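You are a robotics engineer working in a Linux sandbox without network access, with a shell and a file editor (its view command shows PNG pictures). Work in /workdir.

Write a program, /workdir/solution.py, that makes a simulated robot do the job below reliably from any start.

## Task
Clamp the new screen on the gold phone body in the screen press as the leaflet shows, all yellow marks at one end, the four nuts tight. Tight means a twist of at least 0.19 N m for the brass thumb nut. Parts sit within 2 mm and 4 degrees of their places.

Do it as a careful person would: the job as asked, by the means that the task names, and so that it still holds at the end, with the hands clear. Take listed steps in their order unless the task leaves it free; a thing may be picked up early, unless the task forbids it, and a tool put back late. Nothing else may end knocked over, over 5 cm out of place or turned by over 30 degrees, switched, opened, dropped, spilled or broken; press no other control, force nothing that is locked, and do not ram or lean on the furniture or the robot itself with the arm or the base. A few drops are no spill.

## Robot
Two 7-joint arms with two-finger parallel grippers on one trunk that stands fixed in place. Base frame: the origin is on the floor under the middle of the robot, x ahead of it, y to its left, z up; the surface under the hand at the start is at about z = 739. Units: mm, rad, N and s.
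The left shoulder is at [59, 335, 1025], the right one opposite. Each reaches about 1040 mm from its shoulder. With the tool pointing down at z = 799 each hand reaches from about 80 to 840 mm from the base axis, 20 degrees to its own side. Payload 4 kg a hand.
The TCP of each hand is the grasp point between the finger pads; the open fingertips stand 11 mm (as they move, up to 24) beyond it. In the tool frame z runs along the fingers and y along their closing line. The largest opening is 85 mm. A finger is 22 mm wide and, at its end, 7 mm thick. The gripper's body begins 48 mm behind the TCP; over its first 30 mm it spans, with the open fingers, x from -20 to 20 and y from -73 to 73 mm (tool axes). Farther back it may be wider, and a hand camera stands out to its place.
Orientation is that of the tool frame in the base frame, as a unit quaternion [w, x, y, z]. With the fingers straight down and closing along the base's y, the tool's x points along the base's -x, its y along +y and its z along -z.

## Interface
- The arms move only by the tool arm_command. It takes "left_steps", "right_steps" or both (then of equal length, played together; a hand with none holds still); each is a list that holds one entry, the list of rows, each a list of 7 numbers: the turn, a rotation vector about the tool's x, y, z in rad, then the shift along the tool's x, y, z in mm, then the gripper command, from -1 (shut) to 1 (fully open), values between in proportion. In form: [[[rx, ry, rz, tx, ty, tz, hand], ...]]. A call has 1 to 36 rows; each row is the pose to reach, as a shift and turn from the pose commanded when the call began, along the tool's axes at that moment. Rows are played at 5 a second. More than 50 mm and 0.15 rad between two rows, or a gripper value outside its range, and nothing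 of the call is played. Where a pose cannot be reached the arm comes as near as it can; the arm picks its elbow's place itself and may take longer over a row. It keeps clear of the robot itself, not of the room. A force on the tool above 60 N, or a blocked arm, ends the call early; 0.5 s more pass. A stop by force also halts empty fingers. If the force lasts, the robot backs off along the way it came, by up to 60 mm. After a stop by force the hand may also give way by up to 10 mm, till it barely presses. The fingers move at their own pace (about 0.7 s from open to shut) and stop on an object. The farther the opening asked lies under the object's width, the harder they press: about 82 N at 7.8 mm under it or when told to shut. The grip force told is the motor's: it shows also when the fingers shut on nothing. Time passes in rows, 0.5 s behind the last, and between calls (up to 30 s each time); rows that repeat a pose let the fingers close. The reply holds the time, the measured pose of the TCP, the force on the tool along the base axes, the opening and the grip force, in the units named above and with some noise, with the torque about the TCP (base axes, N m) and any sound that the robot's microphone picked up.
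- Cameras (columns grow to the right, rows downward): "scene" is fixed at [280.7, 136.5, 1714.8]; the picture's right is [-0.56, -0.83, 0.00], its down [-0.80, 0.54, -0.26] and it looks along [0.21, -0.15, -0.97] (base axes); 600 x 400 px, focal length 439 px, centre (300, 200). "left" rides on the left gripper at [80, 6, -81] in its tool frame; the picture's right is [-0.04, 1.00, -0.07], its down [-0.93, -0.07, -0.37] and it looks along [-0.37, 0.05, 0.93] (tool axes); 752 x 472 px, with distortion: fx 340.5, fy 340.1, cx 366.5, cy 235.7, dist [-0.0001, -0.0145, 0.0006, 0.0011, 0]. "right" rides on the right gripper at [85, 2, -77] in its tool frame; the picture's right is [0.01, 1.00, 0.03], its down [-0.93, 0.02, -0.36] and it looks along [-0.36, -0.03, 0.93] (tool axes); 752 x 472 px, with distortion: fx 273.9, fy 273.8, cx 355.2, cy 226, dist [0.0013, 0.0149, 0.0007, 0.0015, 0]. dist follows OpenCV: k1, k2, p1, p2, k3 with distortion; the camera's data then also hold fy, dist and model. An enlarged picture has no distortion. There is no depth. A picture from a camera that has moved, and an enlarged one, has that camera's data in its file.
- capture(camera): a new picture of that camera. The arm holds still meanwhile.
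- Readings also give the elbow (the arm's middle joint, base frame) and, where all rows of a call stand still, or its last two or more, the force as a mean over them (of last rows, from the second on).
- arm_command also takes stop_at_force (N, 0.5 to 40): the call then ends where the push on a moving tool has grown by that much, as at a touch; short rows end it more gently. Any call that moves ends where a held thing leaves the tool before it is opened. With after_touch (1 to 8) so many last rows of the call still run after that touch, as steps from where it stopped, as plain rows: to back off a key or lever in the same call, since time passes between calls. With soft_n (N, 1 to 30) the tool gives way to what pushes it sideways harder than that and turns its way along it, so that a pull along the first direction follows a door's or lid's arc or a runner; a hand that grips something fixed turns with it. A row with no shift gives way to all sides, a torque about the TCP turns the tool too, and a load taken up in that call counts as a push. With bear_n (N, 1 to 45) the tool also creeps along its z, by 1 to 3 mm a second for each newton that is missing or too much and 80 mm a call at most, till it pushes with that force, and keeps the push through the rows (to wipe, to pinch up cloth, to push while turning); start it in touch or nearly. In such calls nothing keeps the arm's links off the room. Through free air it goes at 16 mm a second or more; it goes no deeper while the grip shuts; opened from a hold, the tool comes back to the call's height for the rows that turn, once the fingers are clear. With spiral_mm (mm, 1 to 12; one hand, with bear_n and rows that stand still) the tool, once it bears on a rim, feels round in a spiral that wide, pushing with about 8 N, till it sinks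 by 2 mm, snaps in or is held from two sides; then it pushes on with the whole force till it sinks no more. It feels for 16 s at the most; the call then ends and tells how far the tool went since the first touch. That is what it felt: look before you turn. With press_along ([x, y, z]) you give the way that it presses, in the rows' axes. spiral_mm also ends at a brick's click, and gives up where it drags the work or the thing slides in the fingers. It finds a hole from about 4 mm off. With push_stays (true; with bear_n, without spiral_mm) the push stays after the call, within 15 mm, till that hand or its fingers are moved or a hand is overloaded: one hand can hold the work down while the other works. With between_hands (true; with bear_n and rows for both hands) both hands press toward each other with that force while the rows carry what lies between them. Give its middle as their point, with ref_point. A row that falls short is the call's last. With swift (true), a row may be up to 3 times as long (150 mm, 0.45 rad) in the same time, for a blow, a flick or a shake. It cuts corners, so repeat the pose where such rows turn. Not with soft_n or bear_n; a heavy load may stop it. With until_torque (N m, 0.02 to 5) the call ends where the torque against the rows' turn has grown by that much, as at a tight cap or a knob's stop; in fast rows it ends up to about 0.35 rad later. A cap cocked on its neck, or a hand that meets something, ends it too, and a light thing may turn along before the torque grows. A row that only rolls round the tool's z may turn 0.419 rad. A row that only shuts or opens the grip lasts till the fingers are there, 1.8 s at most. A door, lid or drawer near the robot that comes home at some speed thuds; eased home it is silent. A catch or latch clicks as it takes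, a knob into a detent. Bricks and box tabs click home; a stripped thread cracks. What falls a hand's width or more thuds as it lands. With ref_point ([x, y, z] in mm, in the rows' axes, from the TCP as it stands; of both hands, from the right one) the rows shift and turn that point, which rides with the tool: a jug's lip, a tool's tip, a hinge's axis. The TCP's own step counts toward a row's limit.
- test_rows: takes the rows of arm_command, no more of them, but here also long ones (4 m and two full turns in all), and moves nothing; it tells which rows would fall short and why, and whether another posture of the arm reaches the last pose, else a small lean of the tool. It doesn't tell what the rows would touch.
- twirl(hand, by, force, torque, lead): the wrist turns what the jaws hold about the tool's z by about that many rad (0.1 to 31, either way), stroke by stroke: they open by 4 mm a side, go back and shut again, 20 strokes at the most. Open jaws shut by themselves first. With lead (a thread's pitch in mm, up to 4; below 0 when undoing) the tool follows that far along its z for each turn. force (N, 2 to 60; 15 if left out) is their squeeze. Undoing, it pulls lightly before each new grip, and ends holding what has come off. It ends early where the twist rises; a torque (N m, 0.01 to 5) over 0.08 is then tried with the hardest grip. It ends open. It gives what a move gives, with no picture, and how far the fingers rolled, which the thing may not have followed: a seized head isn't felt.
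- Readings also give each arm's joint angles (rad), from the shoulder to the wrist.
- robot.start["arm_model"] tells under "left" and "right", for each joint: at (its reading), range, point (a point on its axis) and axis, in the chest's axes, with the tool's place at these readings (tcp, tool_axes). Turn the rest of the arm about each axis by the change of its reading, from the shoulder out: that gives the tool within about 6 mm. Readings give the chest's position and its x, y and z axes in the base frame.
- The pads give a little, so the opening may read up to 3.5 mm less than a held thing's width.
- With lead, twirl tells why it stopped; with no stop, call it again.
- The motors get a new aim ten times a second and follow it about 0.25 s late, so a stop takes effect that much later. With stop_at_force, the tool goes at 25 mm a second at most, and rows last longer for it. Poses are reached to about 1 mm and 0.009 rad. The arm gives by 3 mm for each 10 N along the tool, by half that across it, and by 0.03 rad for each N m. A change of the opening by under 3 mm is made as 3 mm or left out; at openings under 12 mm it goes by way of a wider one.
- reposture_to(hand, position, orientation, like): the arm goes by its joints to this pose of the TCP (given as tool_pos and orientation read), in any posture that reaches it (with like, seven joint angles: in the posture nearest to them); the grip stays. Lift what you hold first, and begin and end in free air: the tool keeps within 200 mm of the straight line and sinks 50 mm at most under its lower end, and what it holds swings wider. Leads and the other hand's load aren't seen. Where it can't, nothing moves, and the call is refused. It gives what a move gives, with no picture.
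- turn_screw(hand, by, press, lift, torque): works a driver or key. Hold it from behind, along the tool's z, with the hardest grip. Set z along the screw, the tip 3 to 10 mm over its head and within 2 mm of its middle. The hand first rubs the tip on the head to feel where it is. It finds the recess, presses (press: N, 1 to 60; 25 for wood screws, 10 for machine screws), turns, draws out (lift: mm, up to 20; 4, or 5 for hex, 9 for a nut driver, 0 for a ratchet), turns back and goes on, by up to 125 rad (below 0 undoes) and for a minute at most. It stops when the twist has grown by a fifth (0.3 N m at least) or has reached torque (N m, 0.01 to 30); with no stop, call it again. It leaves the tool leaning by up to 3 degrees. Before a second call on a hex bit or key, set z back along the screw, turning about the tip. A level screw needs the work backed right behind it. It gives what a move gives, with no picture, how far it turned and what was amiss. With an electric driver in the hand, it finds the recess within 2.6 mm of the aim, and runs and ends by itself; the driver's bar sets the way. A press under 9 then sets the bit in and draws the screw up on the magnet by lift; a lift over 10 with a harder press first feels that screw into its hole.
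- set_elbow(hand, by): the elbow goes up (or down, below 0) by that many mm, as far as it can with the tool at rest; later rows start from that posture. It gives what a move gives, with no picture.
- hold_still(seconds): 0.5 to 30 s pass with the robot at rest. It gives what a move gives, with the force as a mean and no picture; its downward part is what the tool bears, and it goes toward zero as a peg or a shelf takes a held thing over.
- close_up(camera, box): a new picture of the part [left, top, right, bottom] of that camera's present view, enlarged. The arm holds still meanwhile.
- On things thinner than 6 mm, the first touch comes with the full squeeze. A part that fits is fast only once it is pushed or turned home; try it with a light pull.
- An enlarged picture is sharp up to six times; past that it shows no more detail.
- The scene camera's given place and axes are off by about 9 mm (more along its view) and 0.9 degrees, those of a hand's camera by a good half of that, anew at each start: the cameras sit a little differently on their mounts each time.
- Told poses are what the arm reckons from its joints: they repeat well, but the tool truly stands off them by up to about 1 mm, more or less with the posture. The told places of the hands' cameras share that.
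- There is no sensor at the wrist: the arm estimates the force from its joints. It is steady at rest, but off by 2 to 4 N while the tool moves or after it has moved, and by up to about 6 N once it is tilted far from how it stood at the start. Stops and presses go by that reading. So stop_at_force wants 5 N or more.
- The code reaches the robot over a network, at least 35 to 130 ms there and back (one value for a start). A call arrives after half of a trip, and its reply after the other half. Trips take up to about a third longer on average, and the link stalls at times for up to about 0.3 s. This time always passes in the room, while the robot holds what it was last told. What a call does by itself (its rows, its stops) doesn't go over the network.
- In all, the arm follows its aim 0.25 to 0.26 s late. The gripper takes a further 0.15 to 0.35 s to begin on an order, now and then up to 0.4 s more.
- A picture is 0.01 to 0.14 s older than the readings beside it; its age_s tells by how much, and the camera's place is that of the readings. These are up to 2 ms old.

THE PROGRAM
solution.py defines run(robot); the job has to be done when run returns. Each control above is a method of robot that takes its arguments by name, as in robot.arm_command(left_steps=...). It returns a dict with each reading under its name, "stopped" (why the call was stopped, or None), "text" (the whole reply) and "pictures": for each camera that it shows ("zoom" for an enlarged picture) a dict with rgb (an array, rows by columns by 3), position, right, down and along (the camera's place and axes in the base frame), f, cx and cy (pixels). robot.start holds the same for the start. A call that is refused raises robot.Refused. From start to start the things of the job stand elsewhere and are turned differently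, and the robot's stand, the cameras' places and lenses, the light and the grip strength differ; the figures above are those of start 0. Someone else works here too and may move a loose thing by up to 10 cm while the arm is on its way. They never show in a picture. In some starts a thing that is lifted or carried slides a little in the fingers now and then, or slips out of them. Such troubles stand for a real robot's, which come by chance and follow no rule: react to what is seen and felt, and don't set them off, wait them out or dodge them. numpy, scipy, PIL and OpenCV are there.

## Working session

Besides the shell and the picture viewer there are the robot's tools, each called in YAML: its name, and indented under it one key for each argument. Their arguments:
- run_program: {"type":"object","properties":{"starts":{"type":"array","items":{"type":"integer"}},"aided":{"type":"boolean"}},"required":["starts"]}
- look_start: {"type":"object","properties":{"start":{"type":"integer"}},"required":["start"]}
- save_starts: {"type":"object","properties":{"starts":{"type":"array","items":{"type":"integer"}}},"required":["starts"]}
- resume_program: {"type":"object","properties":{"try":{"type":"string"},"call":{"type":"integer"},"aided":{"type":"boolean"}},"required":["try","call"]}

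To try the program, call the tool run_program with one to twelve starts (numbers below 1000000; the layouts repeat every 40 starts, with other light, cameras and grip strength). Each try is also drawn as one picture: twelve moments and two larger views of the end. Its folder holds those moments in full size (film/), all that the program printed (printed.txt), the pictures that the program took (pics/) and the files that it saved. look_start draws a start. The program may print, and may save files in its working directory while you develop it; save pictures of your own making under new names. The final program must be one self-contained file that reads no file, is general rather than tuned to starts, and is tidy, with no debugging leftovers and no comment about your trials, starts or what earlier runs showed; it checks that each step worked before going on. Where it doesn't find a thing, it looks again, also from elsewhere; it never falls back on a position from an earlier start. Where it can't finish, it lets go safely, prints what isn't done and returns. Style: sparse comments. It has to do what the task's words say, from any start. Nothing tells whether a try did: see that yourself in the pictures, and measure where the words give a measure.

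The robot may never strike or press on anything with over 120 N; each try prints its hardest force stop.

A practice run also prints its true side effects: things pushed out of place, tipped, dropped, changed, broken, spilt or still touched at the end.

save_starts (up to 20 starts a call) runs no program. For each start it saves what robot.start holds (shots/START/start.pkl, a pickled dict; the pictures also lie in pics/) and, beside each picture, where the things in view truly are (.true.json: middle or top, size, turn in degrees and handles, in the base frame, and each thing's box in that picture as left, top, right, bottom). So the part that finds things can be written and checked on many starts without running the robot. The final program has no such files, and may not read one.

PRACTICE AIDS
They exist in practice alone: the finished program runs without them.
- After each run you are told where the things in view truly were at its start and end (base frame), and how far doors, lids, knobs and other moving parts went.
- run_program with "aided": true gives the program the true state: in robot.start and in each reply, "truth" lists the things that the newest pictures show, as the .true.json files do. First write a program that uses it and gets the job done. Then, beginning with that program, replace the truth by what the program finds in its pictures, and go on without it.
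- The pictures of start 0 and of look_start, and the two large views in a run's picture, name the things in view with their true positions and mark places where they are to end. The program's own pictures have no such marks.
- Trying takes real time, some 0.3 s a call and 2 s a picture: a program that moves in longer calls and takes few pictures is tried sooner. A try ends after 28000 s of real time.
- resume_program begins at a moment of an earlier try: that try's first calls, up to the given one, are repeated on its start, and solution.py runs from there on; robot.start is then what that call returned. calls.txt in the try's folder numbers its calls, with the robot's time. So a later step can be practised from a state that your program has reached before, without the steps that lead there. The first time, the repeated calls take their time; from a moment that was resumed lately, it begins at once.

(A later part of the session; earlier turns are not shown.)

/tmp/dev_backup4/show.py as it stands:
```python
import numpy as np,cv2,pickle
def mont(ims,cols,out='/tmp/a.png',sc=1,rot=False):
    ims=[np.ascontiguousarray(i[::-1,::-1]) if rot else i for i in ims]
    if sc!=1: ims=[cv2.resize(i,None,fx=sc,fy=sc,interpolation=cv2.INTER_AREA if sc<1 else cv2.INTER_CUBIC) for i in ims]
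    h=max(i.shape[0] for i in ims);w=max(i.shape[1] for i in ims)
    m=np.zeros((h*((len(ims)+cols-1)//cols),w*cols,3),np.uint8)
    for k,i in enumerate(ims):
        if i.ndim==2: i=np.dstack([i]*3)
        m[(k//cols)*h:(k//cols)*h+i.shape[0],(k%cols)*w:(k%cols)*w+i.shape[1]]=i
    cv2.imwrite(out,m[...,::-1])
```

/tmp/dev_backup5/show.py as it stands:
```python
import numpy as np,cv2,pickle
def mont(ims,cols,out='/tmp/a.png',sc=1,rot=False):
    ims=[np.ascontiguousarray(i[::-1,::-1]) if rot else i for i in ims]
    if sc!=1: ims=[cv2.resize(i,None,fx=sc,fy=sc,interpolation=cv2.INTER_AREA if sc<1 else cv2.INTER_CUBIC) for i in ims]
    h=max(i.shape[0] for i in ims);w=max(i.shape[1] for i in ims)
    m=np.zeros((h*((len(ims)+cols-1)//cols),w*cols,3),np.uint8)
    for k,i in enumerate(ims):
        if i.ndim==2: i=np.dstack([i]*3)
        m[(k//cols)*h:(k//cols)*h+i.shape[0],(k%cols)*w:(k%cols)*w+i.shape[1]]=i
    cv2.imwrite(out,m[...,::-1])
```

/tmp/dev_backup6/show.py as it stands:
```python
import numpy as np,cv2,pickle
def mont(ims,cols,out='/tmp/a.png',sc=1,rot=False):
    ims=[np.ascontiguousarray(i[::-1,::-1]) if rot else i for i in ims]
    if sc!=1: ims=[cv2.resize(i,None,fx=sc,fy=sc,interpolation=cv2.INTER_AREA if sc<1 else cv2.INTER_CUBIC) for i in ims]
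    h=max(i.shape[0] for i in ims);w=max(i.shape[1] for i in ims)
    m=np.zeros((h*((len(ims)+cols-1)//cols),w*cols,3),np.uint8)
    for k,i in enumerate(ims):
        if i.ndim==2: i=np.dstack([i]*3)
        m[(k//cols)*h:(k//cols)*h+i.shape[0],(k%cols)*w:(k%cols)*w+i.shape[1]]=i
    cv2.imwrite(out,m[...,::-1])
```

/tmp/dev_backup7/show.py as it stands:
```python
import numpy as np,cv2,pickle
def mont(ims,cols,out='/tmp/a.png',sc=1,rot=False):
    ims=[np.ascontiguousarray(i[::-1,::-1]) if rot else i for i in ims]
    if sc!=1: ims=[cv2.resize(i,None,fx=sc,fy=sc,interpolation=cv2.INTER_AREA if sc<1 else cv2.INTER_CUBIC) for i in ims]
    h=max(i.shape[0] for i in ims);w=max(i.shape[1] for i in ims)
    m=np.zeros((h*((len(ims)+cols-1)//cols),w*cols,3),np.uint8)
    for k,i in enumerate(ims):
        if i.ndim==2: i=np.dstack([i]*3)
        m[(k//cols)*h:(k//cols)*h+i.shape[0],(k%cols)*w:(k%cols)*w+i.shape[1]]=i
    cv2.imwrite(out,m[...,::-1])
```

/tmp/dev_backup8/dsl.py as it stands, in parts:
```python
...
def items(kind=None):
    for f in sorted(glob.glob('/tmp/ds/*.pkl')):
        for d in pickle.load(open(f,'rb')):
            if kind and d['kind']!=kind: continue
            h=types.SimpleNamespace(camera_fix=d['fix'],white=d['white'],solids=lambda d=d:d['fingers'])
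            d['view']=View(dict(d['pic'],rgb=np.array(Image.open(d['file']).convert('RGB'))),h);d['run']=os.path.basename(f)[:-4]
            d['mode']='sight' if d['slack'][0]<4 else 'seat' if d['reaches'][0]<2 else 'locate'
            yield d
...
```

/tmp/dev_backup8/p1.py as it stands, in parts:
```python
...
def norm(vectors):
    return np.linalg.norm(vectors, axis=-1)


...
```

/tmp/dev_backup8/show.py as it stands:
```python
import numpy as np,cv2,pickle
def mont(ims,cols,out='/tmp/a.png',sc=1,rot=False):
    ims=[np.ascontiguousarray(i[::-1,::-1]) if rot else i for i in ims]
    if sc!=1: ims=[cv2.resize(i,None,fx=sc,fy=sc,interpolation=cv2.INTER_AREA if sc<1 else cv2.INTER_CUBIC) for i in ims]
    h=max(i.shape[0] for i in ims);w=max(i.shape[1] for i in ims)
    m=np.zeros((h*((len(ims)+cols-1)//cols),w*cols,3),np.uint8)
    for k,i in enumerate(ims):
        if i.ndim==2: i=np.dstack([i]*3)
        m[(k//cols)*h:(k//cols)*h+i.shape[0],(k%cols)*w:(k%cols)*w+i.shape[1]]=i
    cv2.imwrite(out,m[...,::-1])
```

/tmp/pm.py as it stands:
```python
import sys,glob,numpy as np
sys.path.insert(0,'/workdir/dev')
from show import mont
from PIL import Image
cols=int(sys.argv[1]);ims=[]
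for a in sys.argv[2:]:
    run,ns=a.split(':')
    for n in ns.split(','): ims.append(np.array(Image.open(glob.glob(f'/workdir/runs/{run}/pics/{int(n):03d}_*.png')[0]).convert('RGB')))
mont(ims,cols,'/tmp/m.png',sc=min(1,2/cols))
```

View /tmp/m.png

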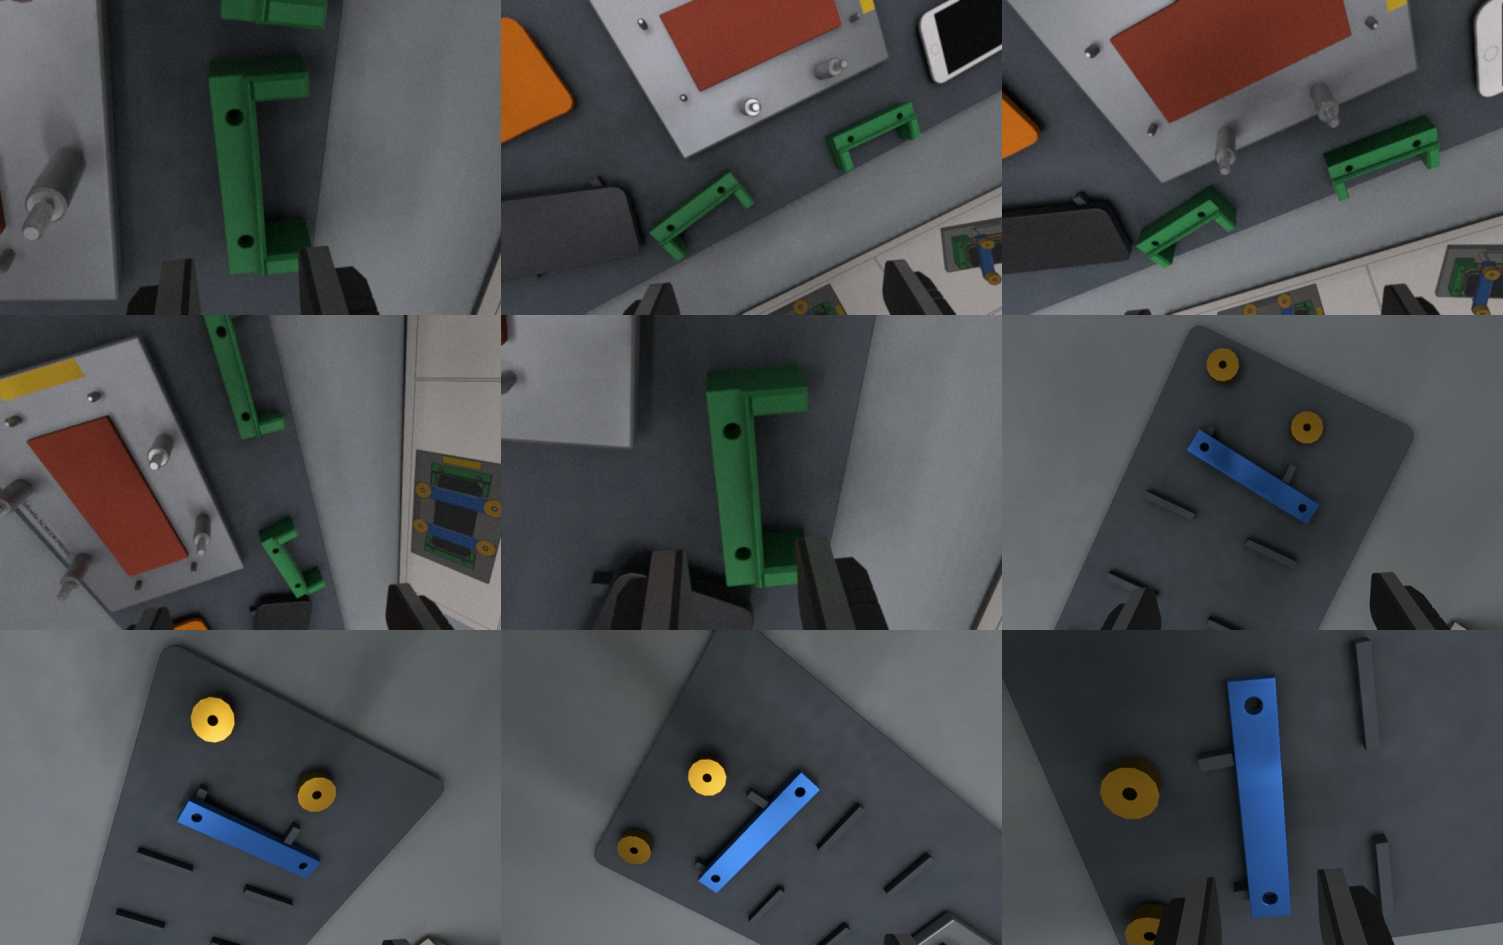

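run_program:
  starts: [28,29,30,31,32,33,34,35,36,37,38,39]

```text
start 28: the program ran to its end; ended at 919 s after 419 calls; force stops 0; side effects: none; picture: runs/031_start28/film.png
truly, at the start (base frame, mm): green mould end middle [762.0, 21.0, 753.0], turned 13.0 degrees; blue clamp bar middle [667.0, 224.0, 753.0], turned -84.0 degrees; green mould end middle [774.0, -78.0, 753.0], turned -1.0 degrees; blue clamp bar middle [682.0, -307.0, 753.0], turned 92.0 degrees; gold phone body middle [615.0, 128.0, 752.0], turned 96.0 degrees; new white screen middle [718.0, 136.0, 750.0], turned -100.0 degrees; orange foam pad middle [640.0, -214.0, 748.0], turned -88.0 degrees; black pressure plate middle [733.0, -214.0, 753.0], turned 91.0 degrees; brass thumb nut middle [623.0, 262.0, 748.0], turned 110.0 degrees; brass thumb nut middle [696.0, 285.0, 748.0], turned 139.0 degrees; brass thumb nut middle [635.0, -366.0, 748.0], turned 93.0 degrees; brass thumb nut middle [724.0, -344.0, 748.0], turned 129.0 degrees; screen press middle [660.0, -42.0, 770.0], turned -88.0 degrees; grey job board middle [689.0, -41.0, 742.0], turned -88.0 degrees
truly, at the end (base frame, mm): green mould end middle [659.0, 22.0, 767.0], turned 92.0 degrees; blue clamp bar middle [662.0, -73.0, 789.0], turned -88.0 degrees; green mould end middle [662.0, -103.0, 767.0], turned -88.0 degrees; blue clamp bar middle [660.0, -8.0, 789.0], turned 92.0 degrees; gold phone body middle [661.0, -41.0, 764.0], turned -88.0 degrees; new white screen middle [661.0, -40.0, 770.0], turned -89.0 degrees; orange foam pad middle [661.0, -41.0, 774.0], turned -88.0 degrees; black pressure plate middle [661.0, -39.0, 780.0], turned 91.0 degrees; brass thumb nut middle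 [709.0, -6.0, 800.0], turned 29.0 degrees; brass thumb nut middle [611.0, -9.0, 800.0], turned 146.0 degrees; brass thumb nut middle [612.0, -74.0, 800.0], turned 167.0 degrees; brass thumb nut middle [710.0, -72.0, 800.0], turned -149.0 degrees
Trying the screen again: it slipped out of the fingers
Trying the nut again: the thread did not take it

start 29: the program ran to its end; ended at 997 s after 434 calls; force stops 0; side effects: none; picture: runs/031_start29/film.png
truly, at the start (base frame, mm): green mould end middle [691.0, -71.0, 754.0], turned -2.0 degrees; blue clamp bar middle [617.0, 148.0, 753.0], turned 94.0 degrees; green mould end middle [698.0, -178.0, 754.0], turned 167.0 degrees; blue clamp bar middle [586.0, -393.0, 753.0], turned 91.0 degrees; gold phone body middle [561.0, 53.0, 752.0], turned 89.0 degrees; new white screen middle [648.0, 53.0, 750.0], turned 93.0 degrees; orange foam pad middle [555.0, -294.0, 747.0], turned -91.0 degrees; black pressure plate middle [645.0, -296.0, 753.0], turned 89.0 degrees; brass thumb nut middle [558.0, 204.0, 748.0], turned 174.0 degrees; brass thumb nut middle [625.0, 187.0, 748.0], turned 13.0 degrees; brass thumb nut middle [573.0, -440.0, 748.0], turned -148.0 degrees; brass thumb nut middle [634.0, -435.0, 748.0], turned -178.0 degrees; screen press middle [583.0, -121.0, 771.0], turned -91.0 degrees; grey job board middle [613.0, -121.0, 742.0], turned -91.0 degrees; green radio board middle [516.0, -590.0, 750.0], turned -63.0 degrees; leaflet middle [868.0, -211.0, 868.0], turned -82.0 degrees
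truly, at the end (base frame, mm): green mould end middle [582.0, -187.0, 768.0], turned -91.0 degrees; blue clamp bar middle [583.0, -155.0, 791.0], turned 89.0 degrees; green mould end middle [585.0, -54.0, 768.0], turned 89.0 degrees; blue clamp bar middle [585.0, -85.0, 791.0], turned 88.0 degrees; gold phone body middle [583.0, -121.0, 765.0], turned -91.0 degrees; new white screen middle [584.0, -120.0, 771.0], turned -91.0 degrees; orange foam pad middle [583.0, -121.0, 775.0], turned -91.0 degrees; black pressure plate middle [584.0, -120.0, 782.0], turned 89.0 degrees; brass thumb nut middle [532.0, -85.0, 803.0], turned 106.0 degrees; brass thumb nut middle [636.0, -87.0, 803.0], turned -41.0 degrees; brass thumb nut middle [531.0, -154.0, 803.0], turned -134.0 degrees; brass thumb nut middle [634.0, -156.0, 803.0], turned -179.0 degrees; blue contact plate middle [448.0, -625.0, 750.0], turned -63.0 degrees; beige job board middle [546.0, -720.0, 743.0], turned -63.0 degrees
Trying the nut again: it is not where it was
Trying the nut again: it is not where it was

start 30: the program ran to its end; ended at 806 s after 365 calls; force stops 0; side effects: none; picture: runs/031_start30/film.png
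truly, at the start (base frame, mm): green mould end middle [634.0, 64.0, 752.0], turned 12.0 degrees; blue clamp bar middle [538.0, 274.0, 752.0], turned -89.0 degrees; green mould end middle [642.0, -36.0, 752.0], turned 11.0 degrees; blue clamp bar middle [549.0, -267.0, 752.0], turned -89.0 degrees; gold phone body middle [502.0, 177.0, 752.0], turned 100.0 degrees; new white screen middle [583.0, 178.0, 749.0], turned 101.0 degrees; orange foam pad middle [509.0, -172.0, 749.0], turned -89.0 degrees; black pressure plate middle [608.0, -169.0, 752.0], turned -93.0 degrees; brass thumb nut middle [519.0, 310.0, 747.0], turned -1.0 degrees; brass thumb nut middle [570.0, 340.0, 747.0], turned 117.0 degrees; brass thumb nut middle [514.0, -305.0, 747.0], turned 31.0 degrees; brass thumb nut middle [572.0, -317.0, 747.0], turned 10.0 degrees; screen press middle [529.0, 3.0, 769.0], turned -89.0 degrees; grey job board middle [558.0, 4.0, 741.0], turned -89.0 degrees; leaflet middle [806.0, 72.0, 867.0], turned -100.0 degrees; green radio board middle [507.0, -444.0, 750.0], turned -77.0 degrees
truly, at the end (base frame, mm): green mould end middle [528.0, 67.0, 766.0], turned 91.0 degrees; blue clamp bar middle [529.0, 37.0, 788.0], turned -89.0 degrees; green mould end middle [531.0, -59.0, 766.0], turned -89.0 degrees; blue clamp bar middle [530.0, -29.0, 788.0], turned -89.0 degrees; orange foam pad middle [528.0, 4.0, 773.0], turned -88.0 degrees; black pressure plate middle [529.0, 3.0, 779.0], turned -89.0 degrees; brass thumb nut middle [578.0, 38.0, 799.0], turned -78.0 degrees; brass thumb nut middle [479.0, 36.0, 799.0], turned 28.0 degrees; brass thumb nut middle [579.0, -28.0, 799.0], turned 45.0 degrees; brass thumb nut middle [481.0, -30.0, 799.0],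 turned 172.0 degrees; blue contact plate middle [431.0, -462.0, 750.0], turned -77.0 degrees; green radio board middle [507.0, -444.0, 750.0], turned -77.0 degrees; test fixture middle [481.0, -586.0, 759.0], turned -77.0 degrees; beige job board middle [505.0, -580.0, 742.0], turned -77.0 degrees; white boot stick middle [480.0, -721.0, 760.0], turned -77.0 degrees; red press cover middle [533.0, -709.0, 757.0], turned -77.0 degrees
Trying the plate again: it slipped out of the fingers

start 31: the program ran to its end; ended at 1030 s after 473 calls; force stops 0; side effects: none; picture: runs/031_start31/film.png
truly, at the start (base frame, mm): green mould end middle [696.0, -97.0, 765.0], turned 165.0 degrees; blue clamp bar middle [615.0, 138.0, 764.0], turned -94.0 degrees; green mould end middle [681.0, -191.0, 765.0], turned -14.0 degrees; blue clamp bar middle [568.0, -403.0, 764.0], turned 80.0 degrees; gold phone body middle [558.0, 45.0, 764.0], turned 80.0 degrees; new white screen middle [652.0, 43.0, 761.0], turned 93.0 degrees; orange foam pad middle [544.0, -305.0, 760.0], turned -94.0 degrees; black pressure plate middle [643.0, -315.0, 764.0], turned 81.0 degrees; brass thumb nut middle [597.0, 182.0, 760.0], turned 118.0 degrees; brass thumb nut middle [640.0, 176.0, 760.0], turned 46.0 degrees; brass thumb nut middle [533.0, -444.0, 760.0], turned 5.0 degrees; brass thumb nut middle [602.0, -468.0, 760.0], turned 5.0 degrees; screen press middle [581.0, -132.0, 782.0], turned -94.0 degrees; grey job board middle [610.0, -134.0, 753.0], turned -94.0 degrees; blue contact plate middle [536.0, -578.0, 762.0], turned -92.0 degrees; green radio board middle [612.0, -580.0, 762.0], turned -92.0 degrees
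truly, at the end (base frame, mm): green mould end middle [585.0, -69.0, 778.0], turned 86.0 degrees; blue clamp bar middle [583.0, -98.0, 801.0], turned -94.0 degrees; green mould end middle [577.0, -195.0, 778.0], turned -94.0 degrees; blue clamp bar middle [579.0, -165.0, 801.0], turned 86.0 degrees; gold phone body middle [581.0, -132.0, 776.0], turned -94.0 degrees; new white screen middle [581.0, -132.0, 781.0], turned -94.0 degrees; orange foam pad middle [580.0, -133.0, 786.0], turned -94.0 degrees; black pressure plate middle [581.0, -132.0, 792.0], turned 86.0 degrees; brass thumb nut middle [533.0, -95.0, 812.0], turned 78.0 degrees; brass thumb nut middle [633.0, -102.0, 812.0], turned 30.0 degrees; brass thumb nut middle [628.0, -169.0, 812.0], turned 52.0 degrees; brass thumb nut middle [528.0, -161.0, 812.0], turned 28.0 degrees; blue contact plate middle [536.0, -578.0, 762.0], turned -92.0 degrees; green radio board middle [612.0, -580.0, 762.0], turned -92.0 degrees; test fixture middle [551.0, -707.0, 771.0], turned -92.0 degrees; beige job board middle [575.0, -708.0, 754.0], turned -92.0 degrees
Trying the mould again: it slipped out of the fingers
Trying the screen again: it slipped out of the fingers
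Trying the bar again: it slipped out of the fingers
Trying the nut again: the fingers did not get hold

start 32: the program ran to its end; ended at 896 s after 429 calls; force stops 0; side effects: none; picture: runs/031_start32/film.png
truly, at the start (base frame, mm): green mould end middle [705.0, -4.0, 764.0], turned -176.0 degrees; blue clamp bar middle [641.0, 252.0, 764.0], turned -96.0 degrees; green mould end middle [682.0, -88.0, 764.0], turned -7.0 degrees; blue clamp bar middle [581.0, -316.0, 764.0], turned -96.0 degrees; gold phone body middle [594.0, 155.0, 764.0], turned -96.0 degrees; new white screen middle [672.0, 148.0, 762.0], turned 72.0 degrees; orange foam pad middle [555.0, -211.0, 760.0], turned -96.0 degrees; black pressure plate middle [646.0, -205.0, 764.0], turned -75.0 degrees; brass thumb nut middle [609.0, 327.0, 759.0], turned -18.0 degrees; brass thumb nut middle [688.0, 289.0, 759.0], turned -177.0 degrees; brass thumb nut middle [561.0, -367.0, 759.0], turned -105.0 degrees; brass thumb nut middle [602.0, -384.0, 759.0], turned 37.0 degrees; screen press middle [597.0, -31.0, 779.0], turned -96.0 degrees; grey job board middle [625.0, -33.0, 753.0], turned -96.0 degrees; blue contact plate middle [514.0, -491.0, 762.0], turned -100.0 degrees; green radio board middle [590.0, -504.0, 762.0], turned -100.0 degrees
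truly, at the end (base frame, mm): green mould end middle [591.0, -87.0, 776.0], turned -97.0 degrees; blue clamp bar middle [594.0, -60.0, 796.0], turned -97.0 degrees; green mould end middle [604.0, 27.0, 776.0], turned 84.0 degrees; blue clamp bar middle [601.0, 0.0, 796.0], turned -97.0 degrees; orange foam pad middle [598.0, -30.0, 782.0], turned -96.0 degrees; black pressure plate middle [597.0, -29.0, 788.0], turned -97.0 degrees; brass thumb nut middle [556.0, 5.0, 806.0], turned -31.0 degrees; brass thumb nut middle [645.0, -5.0, 806.0], turned -174.0 degrees; brass thumb nut middle [639.0, -65.0, 806.0], turned -51.0 degrees; brass thumb nut middle [549.0, -55.0, 806.0], turned 176.0 degrees; blue contact plate middle [514.0, -491.0, 762.0], turned -100.0 degrees; green radio board middle [590.0, -504.0, 762.0], turned -100.0 degrees; test fixture middle [511.0, -622.0, 771.0], turned -100.0 degrees; beige job board middle [535.0, -626.0, 754.0], turned -100.0 degrees
Trying the plate again: it slipped out of the fingers
Trying the bar again: it slipped out of the fingers
Trying the nut again: the fingers did not get hold
Trying the nut again: it slipped out of the fingers
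Trying the nut again: the fingers did not get hold

start 33: the program ran to its end; ended at 969 s after 410 calls; force stops 0; side effects: none; picture: runs/031_start33/film.png
truly, at the start (base frame, mm): green mould end middle [726.0, -103.0, 768.0], turned 3.0 degrees; blue clamp bar middle [652.0, 120.0, 767.0], turned 86.0 degrees; green mould end middle [707.0, -206.0, 768.0], turned -6.0 degrees; blue clamp bar middle [600.0, -414.0, 767.0], turned -96.0 degrees; gold phone body middle [606.0, 29.0, 766.0], turned 84.0 degrees; new white screen middle [689.0, 22.0, 764.0], turned 87.0 degrees; orange foam pad middle [572.0, -315.0, 761.0], turned -96.0 degrees; black pressure plate middle [669.0, -327.0, 767.0], turned -101.0 degrees; brass thumb nut middle [613.0, 183.0, 762.0], turned -60.0 degrees; brass thumb nut middle [704.0, 161.0, 762.0], turned 113.0 degrees; brass thumb nut middle [551.0, -473.0, 762.0], turned 48.0 degrees; brass thumb nut middle [636.0, -474.0, 762.0], turned -31.0 degrees; screen press middle [612.0, -145.0, 785.0], turned -96.0 degrees; blue contact plate middle [532.0, -570.0, 765.0], turned -95.0 degrees; grey job board middle [640.0, -148.0, 756.0], turned -96.0 degrees; green radio board middle [612.0, -577.0, 765.0], turned -95.0 degrees
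truly, at the end (base frame, mm): green mould end middle [606.0, -211.0, 781.0], turned -96.0 degrees; blue clamp bar middle [608.0, -180.0, 804.0], turned 84.0 degrees; green mould end middle [619.0, -81.0, 781.0], turned 84.0 degrees; blue clamp bar middle [615.0, -112.0, 804.0], turned -96.0 degrees; gold phone body middle [612.0, -146.0, 779.0], turned -96.0 degrees; new white screen middle [613.0, -146.0, 785.0], turned -96.0 degrees; orange foam pad middle [612.0, -146.0, 789.0], turned -96.0 degrees; black pressure plate middle [612.0, -145.0, 796.0], turned -96.0 degrees; brass thumb nut middle [564.0, -107.0, 816.0], turned 48.0 degrees; brass thumb nut middle [666.0, -117.0, 816.0], turned -153.0 degrees; brass thumb nut middle [557.0, -175.0, 816.0], turned -136.0 degrees; brass thumb nut middle [660.0, -185.0, 816.0], turned 177.0 degrees; blue contact plate middle [532.0, -570.0, 765.0], turned -95.0 degrees; green radio board middle [612.0, -577.0, 765.0], turned -95.0 degrees; test fixture middle [540.0, -707.0, 775.0], turned -95.0 degrees; beige job board middle [565.0, -709.0, 757.0], turned -95.0 degrees

start 34: the program ran to its end; ended at 972 s after 426 calls; force stops 0; side effects: none; picture: runs/031_start34/film.png
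truly, at the start (base frame, mm): green mould end middle [751.0, -25.0, 754.0], turned -167.0 degrees; blue clamp bar middle [646.0, 194.0, 754.0], turned -89.0 degrees; green mould end middle [744.0, -131.0, 754.0], turned 11.0 degrees; blue clamp bar middle [658.0, -341.0, 754.0], turned -89.0 degrees; gold phone body middle [609.0, 98.0, 754.0], turned -89.0 degrees; new white screen middle [699.0, 99.0, 751.0], turned -87.0 degrees; orange foam pad middle [617.0, -247.0, 751.0], turned -89.0 degrees; black pressure plate middle [707.0, -255.0, 754.0], turned 87.0 degrees; brass thumb nut middle [626.0, 239.0, 750.0], turned -28.0 degrees; brass thumb nut middle [679.0, 254.0, 750.0], turned 82.0 degrees; brass thumb nut middle [637.0, -392.0, 750.0], turned 22.0 degrees; brass thumb nut middle [701.0, -404.0, 750.0], turned -55.0 degrees; screen press middle [637.0, -74.0, 771.0], turned -89.0 degrees; grey job board middle [666.0, -73.0, 743.0], turned -89.0 degrees; blue contact plate middle [609.0, -561.0, 754.0], turned -98.0 degrees
truly, at the end (base frame, mm): green mould end middle [640.0, -135.0, 767.0], turned -88.0 degrees; blue clamp bar middle [640.0, -106.0, 789.0], turned -88.0 degrees; green mould end middle [637.0, -14.0, 767.0], turned 92.0 degrees; blue clamp bar middle [637.0, -42.0, 789.0], turned -88.0 degrees; gold phone body middle [639.0, -75.0, 765.0], turned -88.0 degrees; new white screen middle [639.0, -75.0, 770.0], turned -89.0 degrees; orange foam pad middle [640.0, -75.0, 774.0], turned -88.0 degrees; black pressure plate middle [639.0, -75.0, 781.0], turned 91.0 degrees; brass thumb nut middle [592.0, -108.0, 800.0], turned 21.0 degrees; brass thumb nut middle [685.0, -41.0, 800.0], turned 138.0 degrees; brass thumb nut middle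 [687.0, -105.0, 800.0], turned 155.0 degrees; brass thumb nut middle [590.0, -44.0, 800.0], turned 75.0 degrees; blue contact plate middle [609.0, -561.0, 754.0], turned -98.0 degrees; green radio board middle [690.0, -572.0, 753.0], turned -98.0 degrees; test fixture middle [610.0, -701.0, 763.0], turned -98.0 degrees
Trying the plate again: it does not sit in its place

start 35: the program ran to its end; ended at 768 s after 349 calls; force stops 0; side effects: none; picture: runs/031_start35/film.png
truly, at the start (base frame, mm): green mould end middle [653.0, -85.0, 762.0], turned -7.0 degrees; blue clamp bar middle [566.0, 161.0, 761.0], turned -92.0 degrees; green mould end middle [644.0, -181.0, 762.0], turned 178.0 degrees; blue clamp bar middle [548.0, -408.0, 761.0], turned -92.0 degrees; gold phone body middle [614.0, -306.0, 761.0], turned 96.0 degrees; new white screen middle [610.0, 53.0, 759.0], turned 101.0 degrees; orange foam pad middle [513.0, -305.0, 758.0], turned -92.0 degrees; black pressure plate middle [511.0, 61.0, 761.0], turned 73.0 degrees; brass thumb nut middle [528.0, 231.0, 757.0], turned 84.0 degrees; brass thumb nut middle [604.0, 203.0, 757.0], turned -93.0 degrees; brass thumb nut middle [508.0, -445.0, 757.0], turned 126.0 degrees; brass thumb nut middle [590.0, -445.0, 757.0], turned 126.0 degrees; blue contact plate middle [528.0, -599.0, 759.0], turned -110.0 degrees; green radio board middle [600.0, -625.0, 759.0], turned -110.0 degrees; screen press middle [542.0, -123.0, 779.0], turned -92.0 degrees; grey job board middle [571.0, -124.0, 750.0], turned -92.0 degrees
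truly, at the end (base frame, mm): green mould end middle [544.0, -59.0, 776.0], turned 88.0 degrees; blue clamp bar middle [544.0, -90.0, 798.0], turned -92.0 degrees; green mould end middle [540.0, -187.0, 776.0], turned -92.0 degrees; blue clamp bar middle [542.0, -156.0, 798.0], turned -92.0 degrees; gold phone body middle [543.0, -123.0, 773.0], turned -92.0 degrees; orange foam pad middle [542.0, -122.0, 783.0], turned -92.0 degrees; black pressure plate middle [542.0, -122.0, 790.0], turned 88.0 degrees; brass thumb nut middle [493.0, -88.0, 810.0], turned -4.0 degrees; brass thumb nut middle [593.0, -91.0, 810.0], turned 175.0 degrees; brass thumb nut middle [491.0, -155.0, 810.0], turned 107.0 degrees; brass thumb nut middle [591.0, -158.0, 810.0], turned 112.0 degrees; blue contact plate middle [528.0, -599.0, 759.0], turned -110.0 degrees; green radio board middle [600.0, -625.0, 759.0], turned -110.0 degrees; beige job board middle [525.0, -735.0, 751.0], turned -110.0 degrees

start 36: the program ran to its end; ended at 917 s after 432 calls; force stops 0; side effects: none; picture: runs/031_start36/film.png
truly, at the start (base frame, mm): green mould end middle [674.0, 56.0, 763.0], turned 175.0 degrees; blue clamp bar middle [559.0, 255.0, 762.0], turned -77.0 degrees; green mould end middle [690.0, -68.0, 763.0], turned 11.0 degrees; blue clamp bar middle [609.0, -307.0, 762.0], turned 86.0 degrees; gold phone body middle [525.0, 158.0, 762.0], turned 94.0 degrees; new white screen middle [624.0, 163.0, 760.0], turned 93.0 degrees; orange foam pad middle [577.0, -208.0, 759.0], turned -85.0 degrees; black pressure plate middle [660.0, -187.0, 762.0], turned -67.0 degrees; brass thumb nut middle [533.0, 327.0, 758.0], turned 175.0 degrees; brass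 thumb nut middle [601.0, 332.0, 758.0], turned -152.0 degrees; brass thumb nut middle [583.0, -348.0, 758.0], turned -77.0 degrees; brass thumb nut middle [652.0, -370.0, 758.0], turned 44.0 degrees; screen press middle [584.0, -22.0, 778.0], turned -85.0 degrees; grey job board middle [612.0, -20.0, 752.0], turned -85.0 degrees; blue contact plate middle [598.0, -492.0, 761.0], turned -99.0 degrees; green radio board middle [671.0, -504.0, 760.0], turned -99.0 degrees
truly, at the end (base frame, mm): green mould end middle [579.0, 37.0, 775.0], turned 95.0 degrees; blue clamp bar middle [580.0, 9.0, 796.0], turned -85.0 degrees; green mould end middle [589.0, -80.0, 775.0], turned -85.0 degrees; blue clamp bar middle [586.0, -51.0, 796.0], turned 95.0 degrees; new white screen middle [584.0, -22.0, 778.0], turned -85.0 degrees; orange foam pad middle [584.0, -22.0, 782.0], turned -85.0 degrees; black pressure plate middle [584.0, -21.0, 788.0], turned -85.0 degrees; brass thumb nut middle [535.0, 5.0, 806.0], turned -43.0 degrees; brass thumb nut middle [627.0, 14.0, 806.0], turned -6.0 degrees; brass thumb nut middle [540.0, -56.0, 806.0], turned 159.0 degrees; brass thumb nut middle [632.0, -48.0, 806.0], turned -104.0 degrees; blue contact plate middle [598.0, -492.0, 761.0], turned -99.0 degrees; test fixture middle [597.0, -619.0, 769.0], turned -99.0 degrees; green radio board middle [671.0, -504.0, 760.0], turned -99.0 degrees; beige job board middle [619.0, -623.0, 753.0], turned -99.0 degrees
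Trying the plate again: it slipped out of the fingers
Trying the bar again: it slipped out of the fingers
Trying the nut again: it slipped out of the fingers

start 37: the program ran to its end; ended at 913 s after 437 calls; force stops 0; side effects: none; picture: runs/031_start37/film.png
truly, at the start (base frame, mm): green mould end middle [699.0, -76.0, 767.0], turned -4.0 degrees; blue clamp bar middle [620.0, 143.0, 767.0], turned 92.0 degrees; green mould end middle [693.0, -178.0, 767.0], turned -4.0 degrees; blue clamp bar middle [588.0, -386.0, 767.0], turned 93.0 degrees; gold phone body middle [588.0, 52.0, 767.0], turned 85.0 degrees; new white screen middle [660.0, 50.0, 764.0], turned -94.0 degrees; orange foam pad middle [554.0, -290.0, 763.0], turned -94.0 degrees; black pressure plate middle [648.0, -297.0, 767.0], turned -92.0 degrees; brass thumb nut middle [577.0, 212.0, 762.0], turned 117.0 degrees; brass thumb nut middle [649.0, 198.0, 762.0], turned -157.0 degrees; brass thumb nut middle [526.0, -427.0, 762.0], turned 84.0 degrees; brass thumb nut middle [631.0, -422.0, 762.0], turned -74.0 degrees; screen press middle [589.0, -120.0, 784.0], turned -94.0 degrees; blue contact plate middle [554.0, -547.0, 766.0], turned -101.0 degrees; grey job board middle [619.0, -122.0, 756.0], turned -94.0 degrees; green radio board middle [634.0, -563.0, 766.0], turned -101.0 degrees
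truly, at the end (base frame, mm): green mould end middle [584.0, -183.0, 781.0], turned -94.0 degrees; blue clamp bar middle [591.0, -88.0, 802.0], turned 86.0 degrees; green mould end middle [593.0, -59.0, 781.0], turned 87.0 degrees; blue clamp bar middle [587.0, -152.0, 802.0], turned 86.0 degrees; gold phone body middle [589.0, -120.0, 778.0], turned -94.0 degrees; new white screen middle [589.0, -121.0, 784.0], turned -94.0 degrees; orange foam pad middle [588.0, -121.0, 788.0], turned -94.0 degrees; black pressure plate middle [589.0, -121.0, 794.0], turned -94.0 degrees; brass thumb nut middle [542.0, -85.0, 814.0], turned -119.0 degrees; brass thumb nut middle [639.0, -91.0, 814.0], turned -16.0 degrees; brass thumb nut middle [537.0, -150.0, 814.0], turned -92.0 degrees; brass thumb nut middle [635.0, -156.0, 814.0], turned 124.0 degrees; blue contact plate middle [554.0, -547.0, 766.0], turned -101.0 degrees; test fixture middle [548.0, -686.0, 775.0], turned -101.0 degrees; green radio board middle [634.0, -563.0, 766.0], turned -101.0 degrees; beige job board middle [573.0, -691.0, 757.0], turned -101.0 degrees

start 38: the program ran to its end; ended at 878 s after 405 calls; force stops 0; side effects: none; picture: runs/031_start38/film.png
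truly, at the start (base frame, mm): green mould end middle [751.0, 52.0, 752.0], turned 10.0 degrees; blue clamp bar middle [656.0, 280.0, 751.0], turned 92.0 degrees; green mould end middle [748.0, -57.0, 752.0], turned 179.0 degrees; blue clamp bar middle [635.0, -283.0, 751.0], turned 75.0 degrees; gold phone body middle [613.0, 183.0, 751.0], turned 73.0 degrees; new white screen middle [718.0, 181.0, 749.0], turned 93.0 degrees; orange foam pad middle [617.0, -183.0, 748.0], turned -91.0 degrees; black pressure plate middle [715.0, -183.0, 751.0], turned -89.0 degrees; brass thumb nut middle [622.0, 324.0, 746.0], turned 33.0 degrees; brass thumb nut middle [711.0, 325.0, 746.0], turned 100.0 degrees; brass thumb nut middle [608.0, -324.0, 746.0], turned 151.0 degrees; brass thumb nut middle [690.0, -351.0, 746.0], turned -36.0 degrees; screen press middle [646.0, 0.0, 769.0], turned -91.0 degrees; blue contact plate middle [611.0, -475.0, 749.0], turned -105.0 degrees; grey job board middle [675.0, -1.0, 740.0], turned -91.0 degrees; green radio board middle [686.0, -495.0, 749.0], turned -105.0 degrees
truly, at the end (base frame, mm): green mould end middle [649.0, 63.0, 766.0], turned 89.0 degrees; blue clamp bar middle [648.0, 32.0, 789.0], turned 88.0 degrees; green mould end middle [645.0, -67.0, 766.0], turned -92.0 degrees; blue clamp bar middle [647.0, -35.0, 789.0], turned 88.0 degrees; gold phone body middle [647.0, -2.0, 763.0], turned -92.0 degrees; new white screen middle [648.0, -2.0, 769.0], turned -92.0 degrees; orange foam pad middle [647.0, -1.0, 773.0], turned -92.0 degrees; black pressure plate middle [648.0, -2.0, 780.0], turned -92.0 degrees; brass thumb nut middle [596.0, 34.0, 800.0], turned 117.0 degrees; brass thumb nut middle [699.0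, 32.0, 800.0], turned -148.0 degrees; brass thumb nut middle [697.0, -37.0, 800.0], turned 11.0 degrees; brass thumb nut middle [595.0, -34.0, 800.0], turned 136.0 degrees; blue contact plate middle [611.0, -475.0, 749.0], turned -105.0 degrees; test fixture middle [595.0, -606.0, 758.0], turned -105.0 degrees; green radio board middle [686.0, -495.0, 749.0], turned -105.0 degrees; beige job board middle [618.0, -612.0, 741.0], turned -105.0 degrees

start 39: the program ran to its end; ended at 846 s after 366 calls; force stops 0; side effects: none; picture: runs/031_start39/film.png
truly, at the start (base frame, mm): green mould end middle [643.0, 19.0, 762.0], turned -6.0 degrees; blue clamp bar middle [541.0, 226.0, 761.0], turned 90.0 degrees; green mould end middle [618.0, -88.0, 762.0], turned 1.0 degrees; blue clamp bar middle [531.0, -304.0, 761.0], turned 92.0 degrees; gold phone body middle [501.0, 132.0, 761.0], turned 90.0 degrees; new white screen middle [594.0, 130.0, 759.0], turned -93.0 degrees; orange foam pad middle [500.0, -212.0, 758.0], turned -90.0 degrees; black pressure plate middle [596.0, -210.0, 761.0], turned 90.0 degrees; brass thumb nut middle [525.0, 264.0, 757.0], turned 162.0 degrees; brass thumb nut middle [568.0, 283.0, 757.0], turned 134.0 degrees; brass thumb nut middle [494.0, -350.0, 757.0], turned -134.0 degrees; brass thumb nut middle [567.0, -345.0, 757.0], turned 1.0 degrees; screen press middle [525.0, -40.0, 779.0], turned -90.0 degrees; grey job board middle [555.0, -40.0, 751.0], turned -90.0 degrees; leaflet middle [825.0, -137.0, 877.0], turned -78.0 degrees; green radio board middle [537.0, -537.0, 759.0], turned -83.0 degrees
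truly, at the end (base frame, mm): green mould end middle [529.0, 22.0, 775.0], turned 84.0 degrees; blue clamp bar middle [519.0, -72.0, 797.0], turned 84.0 degrees; green mould end middle [516.0, -101.0, 775.0], turned -96.0 degrees; blue clamp bar middle [527.0, -7.0, 797.0], turned 84.0 degrees; gold phone body middle [522.0, -39.0, 773.0], turned -96.0 degrees; new white screen middle [523.0, -39.0, 778.0], turned -96.0 degrees; orange foam pad middle [521.0, -40.0, 782.0], turned -96.0 degrees; black pressure plate middle [523.0, -41.0, 789.0], turned 84.0 degrees; brass thumb nut middle [568.0, -77.0, 808.0], turned -35.0 degrees; brass thumb nut middle [478.0, -2.0, 808.0], turned -55.0 degrees; brass thumb nut middle [471.0, -67.0, 808.0], turned 128.0 degrees; brass thumb nut middle [575.0, -12.0, 808.0], turned -64.0 degrees; blue contact plate middle [464.0, -546.0, 759.0], turned -83.0 degrees; green radio board middle [537.0, -537.0, 759.0], turned -83.0 degrees; test fixture middle [498.0, -668.0, 768.0], turned -83.0 degrees; beige job board middle [521.0, -665.0, 752.0], turned -83.0 degrees
```

```bash
cd /workdir && cat > /tmp/ends.py <<'E'
import numpy as np
np.set_printoptions(precision=1,suppress=True,linewidth=200)
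# start: nuts, moulds, bars, body, screen, foam, plate, press z
D={28:([(709,-6),(611,-9),(612,-74),(710,-72)],[(659,22),(662,-103)],[(662,-73),(660,-8)],(661,-41),(661,-40),(661,-41),(661,-39)),
29:([(532,-85),(636,-87),(531,-154),(634,-156)],[(582,-187),(585,-54)],[(583,-155),(585,-85)],(583,-121),(584,-120),(583,-121),(584,-120)),
30:([(578,38),(479,36),(579,-28),(481,-30)],[(528,67),(531,-59)],[(529,37),(530,-29)],None,None,(528,4),(529,3)),
31:([(533,-95),(633,-102),(628,-169),(528,-161)],[(585,-69),(577,-195)],[(583,-98),(579,-165)],(581,-132),(581,-132),(580,-133),(581,-132)),
32:([(556,5),(645,-5),(639,-65),(549,-55)],[(591,-87),(604,27)],[(594,-60),(601,0)],None,None,(598,-30),(597,-29)),
33:([(564,-107),(666,-117),(557,-175),(660,-185)],[(606,-211),(619,-81)],[(608,-180),(615,-112)],(612,-146),(613,-146),(612,-146),(612,-145)),
34:([(592,-108),(685,-41),(687,-105),(590,-44)],[(640,-135),(637,-14)],[(640,-106),(637,-42)],(639,-75),(639,-75),(640,-75),(639,-75)),
35:([(493,-88),(593,-91),(491,-155),(591,-158)],[(544,-59),(540,-187)],[(544,-90),(542,-156)],(543,-123),None,(542,-122),(542,-122)),
36:([(535,5),(627,14),(540,-56),(632,-48)],[(579,37),(589,-80)],[(580,9),(586,-51)],None,(584,-22),(584,-22),(584,-21)),
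37:([(542,-85),(639,-91),(537,-150),(635,-156)],[(584,-183),(593,-59)],[(591,-88),(587,-152)],(589,-120),(589,-121),(588,-121),(589,-121)),
38:([(596,34),(699,32),(697,-37),(595,-34)],[(649,63),(645,-67)],[(648,32),(647,-35)],(647,-2),(648,-2),(647,-1),(648,-2)),
39:([(568,-77),(478,-2),(471,-67),(575,-12)],[(529,22),(516,-101)],[(519,-72),(527,-7)],(522,-39),(523,-39),(521,-40),(523,-41)),
4004:([(497,-97),(597,-44),(503,-34),(591,-107)],[(553,-11),(541,-131)],[(550,-39),(544,-101)],(547,-71),(547,-71),(548,-72),(547,-72)),
6007:([(563,-26),(652,-32),(559,-86),(648,-91)],[(602,-115),(609,-2)],[(608,-29),(604,-88)],(606,-59),(606,-58),(606,-58),(606,-58))}
A={k:[] for k in('moulds','bars','body','screen','foam','plate')}
for s,(n,m,b,*ps) in D.items():
    c=np.mean(n,0);row=[np.mean(m,0),np.mean(b,0),*ps]
    print(s,*['%s %s'%(k,None if p is None else np.array(p)-c) for k,p in zip(A,row)],sep=' | ')
    for k,p in zip(A,row):
        if p is not None:A[k].append(np.array(p)-c)
for k,v in A.items(): v=np.array(v);print(k,'mean',v.mean(0).round(2),'std',v.std(0).round(2),'max %.2f'%np.linalg.norm(v,axis=1).max())
E
python /tmp/ends.py; for s in 28 29 30 31 32 33 34 35 36 37 38 39; do echo $s $(ls runs/031_start$s/pics | grep png | sed 's/_zoom.png//; s/_left.png/L/; s/_right.png/R/' | tail -n +20 | tr '\n' ' '); done
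```

```text
28 | moulds [ 0.  -0.2] | bars [ 0.5 -0.2] | body [ 0.5 -0.8] | screen [0.5 0.2] | foam [ 0.5 -0.8] | plate [0.5 1.2]
29 | moulds [0.2 0. ] | bars [0.8 0.5] | body [-0.2 -0.5] | screen [0.8 0.5] | foam [-0.2 -0.5] | plate [0.8 0.5]
30 | moulds [0.2 0. ] | bars [0.2 0. ] | body None | screen None | foam [-1.2  0. ] | plate [-0.2 -1. ]
31 | moulds [ 0.5 -0.2] | bars [0.5 0.2] | body [ 0.5 -0.2] | screen [ 0.5 -0.2] | foam [-0.5 -1.2] | plate [ 0.5 -0.2]
32 | moulds [0.2 0. ] | bars [0.2 0. ] | body None | screen None | foam [0.8 0. ] | plate [-0.2  1. ]
33 | moulds [0.8 0. ] | bars [-0.2  0. ] | body [0.2 0. ] | screen [1.2 0. ] | foam [0.2 0. ] | plate [0.2 1. ]
34 | moulds [0. 0.] | bars [0.  0.5] | body [ 0.5 -0.5] | screen [ 0.5 -0.5] | foam [ 1.5 -0.5] | plate [ 0.5 -0.5]
35 | moulds [0. 0.] | bars [1. 0.] | body [1. 0.] | screen None | foam [0. 1.] | plate [0. 1.]
36 | moulds [ 0.5 -0.2] | bars [-0.5  0.2] | body None | screen [ 0.5 -0.8] | foam [ 0.5 -0.8] | plate [0.5 0.2]
37 | moulds [ 0.2 -0.5] | bars [0.8 0.5] | body [0.8 0.5] | screen [ 0.8 -0.5] | foam [-0.2 -0.5] | plate [ 0.8 -0.5]
38 | moulds [ 0.2 -0.8] | bars [ 0.8 -0.2] | body [ 0.2 -0.8] | screen [ 1.2 -0.8] | foam [0.2 0.2] | plate [ 1.2 -0.8]
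39 | moulds [-0.5  0. ] | bars [0. 0.] | body [-1.   0.5] | screen [0.  0.5] | foam [-2.  -0.5] | plate [ 0.  -1.5]
4004 | moulds [ 0.  -0.5] | bars [0.  0.5] | body [ 0.  -0.5] | screen [ 0.  -0.5] | foam [ 1.  -1.5] | plate [ 0.  -1.5]
6007 | moulds [0.  0.2] | bars [0.5 0.2] | body [ 0.5 -0.2] | screen [0.5 0.8] | foam [0.5 0.8] | plate [0.5 0.8]
moulds mean [ 0.2 -0.2] std [0.3 0.3] max 0.79
bars mean [0.3 0.2] std [0.4 0.3] max 1.00
body mean [ 0.3 -0.2] std [0.5 0.4] max 1.12
screen mean [ 0.6 -0.1] std [0.4 0.5] max 1.46
foam mean [ 0.1 -0.3] std [0.9 0.7] max 2.06
plate mean [ 0.4 -0. ] std [0.4 0.9] max 1.50
28 046 054 056 061 065 074 076 081 085 094L 096L 101 103 113 115 118 121 127 130 134 136 148 150 158 160 167 169 173 175 182 184 188 192 198L 201L 205 208 215 217 258R 261 268R 270 313R 316 323 325 339 341 343 345 351 353 421 424 430L 432 470
29 048R 050R 054L 056L 060R 062R 066L 068L 072R 074R 077 079 082 085 092 095 099 102 109 111 116 120 128L 130L 135 137 145 147 152 155 167 169 177 179 185 188 192 194 201 203 207 211 217 219 224 227 234 236 292R 295 302R 304 347R 351 357 359 406 408 410 413 415 417 419 421 423 425 431L 433 487
30 043L 047 055 057 062 065 073 075 080 083 092L 094L 099 101 110L 112L 117 120 133 135 143 145 154 157 159 162 168L 170L 175 177 184 186 190 194 200 202 207 209 216 218 259 261 267R 269 314 317 324 326 366 368 374L 376 414L
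31 047R 049R 054L 056L 060R 062R 066L 068L 072R 074R 076 079 081 084 091 093 098 100 107 110 112 115 122 124 128 132 140 142 147 149 156 158 160 163 171 173 177 181 192 194 202 204 210 213 217 220 229 231 234 237 243 245 249 251 258 260 264 266 273 275 321 323 329R 331 374 378 384 386 463 466 472 474 476 478 484 486 524
32 043L 047R 049R 053L 055L 059R 061R 064 071 074 079 081 089R 091 096 100 107 109 114 116 125 127 132 135 147 149 157 159 166 168 170 173 179 181 186 188 195 197 199 202 208 210 215 218 225 227 231 234 241 243 245 248 254 256 296R 300 308 310 312 315 321 323 325 327 334R 336 377 380 386 388 429 431 438L 440 480L
33 046L 051 059 061 066 069 077 079 084 088 097 099 104 107 120 123 125 129 137 139 144 147 159 161 169 171 178 180 184 186 193 195 199 203 209 212 216 219 226 228 269 271 277R 279 319 322 328 330 410 413 419 421 463
34 043L 047R 050R 054L 056L 060R 062R 066L 068L 072R 074R 077 079 082 085 087 089 092 099 101 105 108 115R 117 121 125 132 134 138 140 147 149 154 157 168 171 178 180 187 189 193 196 198 200 203 209 211 215 218 224 226 230 234 240 242 247 250 256 259 299 303 309L 311 351 353 360 362 423 426 432 434 473
35 046L 050 058 060 065 068 075 078 083 085 094R 096R 101 105 113L 115L 120 123 135 137 145 149 155L 158L 162 164 171 173 178 181 188 190 194 196 203 205 246 248 255R 257 296R 300 306 308 347 349 356L 358 397L
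36 045 053 055 060 064 072 074 079 083 092 094 099 101 110 112 117 120 132 135 142 145 152 154 156 159 165 168 172 176 182 185 187 189 196 198 202 206 212 214 219 221 229 231 233 235 242 244 295 297 303R 305 365 368 375 377 427 429 435 437 484L
37 046 054 056 061 064 071 074 079 083 092 094 099 101 108 111 115 119 131 133 141 143 150 152 157 160 167 169 174 177 184 186 190 193 199 201 248 250 257R 259 314 318 324 326 435 438 444L 446 489
38 048 056 058 063 067 075 077 082 086 095 097 102 104 113 115 120 123 135 137 145 147 154 156 161 164 171 173 177 181 188 190 194 196 203R 205 251 253 260R 262 310 313 320 322 393L 396 403 405 456
39 046 054 056 061 067 075 077 082 086 095L 097L 102 104 111L 114L 118 122 134 136 144 146 153 155 160 162 169 171 175 179 185 188 192 194 201 203 250L 253 260R 262 306 308 315 317 361 364 371L 373 417
```

```bash
cd /workdir && python /tmp/pm.py 4 031_start28:136 031_start29:155 031_start30:120 031_start31:181 031_start32:135 031_start33:147 031_start34:157 031_start35:123 031_start36:120 031_start37:119 031_start38:123 031_start39:122; for r in runs/028_* runs/029_*; do echo $(basename $r) $(grep -h "placed foam\|placed plate" $r/log.txt | sed 's/.*placed//' ); done
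```

```text
028_start20 foam off [-0.82 0.12 -0.4 ] [-0.13 0.16 -0.26] plate off [-0.33 -0.75 -0.05] [-0.08 -0.17 -0.39]
028_start21 foam off [-0.28 0.64 0.68] [ 0.12 0.66 -0.3 ] plate off [-0.01 0.01 1.14] [ 0.1 0.47 -0.09]
028_start22 foam off [-0.97 0.01 -0.32] [-0.13 -0.09 -0.49] plate off [-0.73 0.11 1.34] [ 0.21 -0.94 -0.18]
028_start23 foam off [-0.01 1.04 0.11] [-0.02 0.12 0.2 ] plate off [ 0.14 -0.24 1.06] [ 0.02 -0.6 0. ]
028_start24 foam off [-0.26 0.13 0.46] [ 0.11 -0.34 -0.59] plate off [-0.34 -0.38 1.25] [ 0.13 0.19 -0.17]
028_start25 foam off [ 0.3 -0.02 0.2 ] [-0.16 0.02 0.48] plate off [-0.14 0.84 1. ] [ 0.01 -0.44 0.2 ]
028_start26 foam off [0.38 0.15 0.24] [-0.09 -0.42 -0.28] plate off [ 0.38 -0.11 0.78] [-0.1 -0.28 -0.23]
028_start27 foam off [-0.64 -0.97 0.03] [-1.19 0.04 0.56] plate off [ 0.55 -0.24 0.66] [-0.07 -0.17 -0.08]
029_start1003 foam off [-0.48 -0.36 0.4 ] [-0.08 -0.34 -0.29] plate off [ 0.75 -1.04 1.03] [-0.01 0.57 0.09]
029_start12345 foam off [-0.03 0.41 0.41] [-0.26 0.26 -0.25] plate off [-2.07 0.4 0.55] [-0.25 -0.34 0.12] plate off [-1.98 0.44 0.73] [-0.09 -0.29 -0.01] plate off [0.39 0.08 1.13] [-0.04 -0.29 -0.2 ]
029_start130 foam off [-0.12 0.17 -0. ] [-0.16 0.11 0.2 ] plate off [0.27 0.62 1.05] [ 0.09 0.18 -0.3 ]
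029_start2019 foam off [0.96 0.08 0.63] [-0.1 -0.09 0.45] plate off [-0.59 -0.58 0.87] [-0.22 0.36 0.1 ]
029_start213 foam off [ 0.08 -0.23 -0.05] [-0.02 -0.34 0.11] plate off [-0.11 0.37 0.92] [-0.24 -0.46 0.11]
029_start266 foam off [-0.17 0.16 0.47] [ 0.06 -0.16 -0.22] plate off [ 0.64 -0.91 0.96] [-0.31 -0.2 -0.09]
029_start41 foam off [-0.04 0.3 0.46] [ 0.01 -0.03 -0.31] plate off [0.98 0.8 1. ] [-0.02 0.37 -0.06]
029_start5026 foam off [ 0.08 0.6 -0.13] [0.05 0.05 0.13] plate off [ 0.43 -0.64 0.12] [-0.14 -0.46 -0.2 ]
029_start54321 foam off [ 0.52 -0.37 -0.26] [ 0.01 -0.01 0.06] plate off [-0.62 0.57 0.06] [ 0.03 -0.39 -0.14]
029_start7777 foam off [-0.08 -0.85 -0.09] [-0.15 0.19 0.3 ] plate off [-0.17 0.54 0.96] [-0.18 -0.44 0.03]
029_start85 foam off [-0.24 0.12 -0.02] [-0. 0.03 -0.58] plate off [-0.53 -0.76 1.09] [ 0.06 -0.1 0.02]
029_start99842 foam off [0.02 0.22 1.45] [ 0.06 -0.33 0.14] plate off [-0.58 0.54 2.21] [ 0.18 -0.94 0.13]
```

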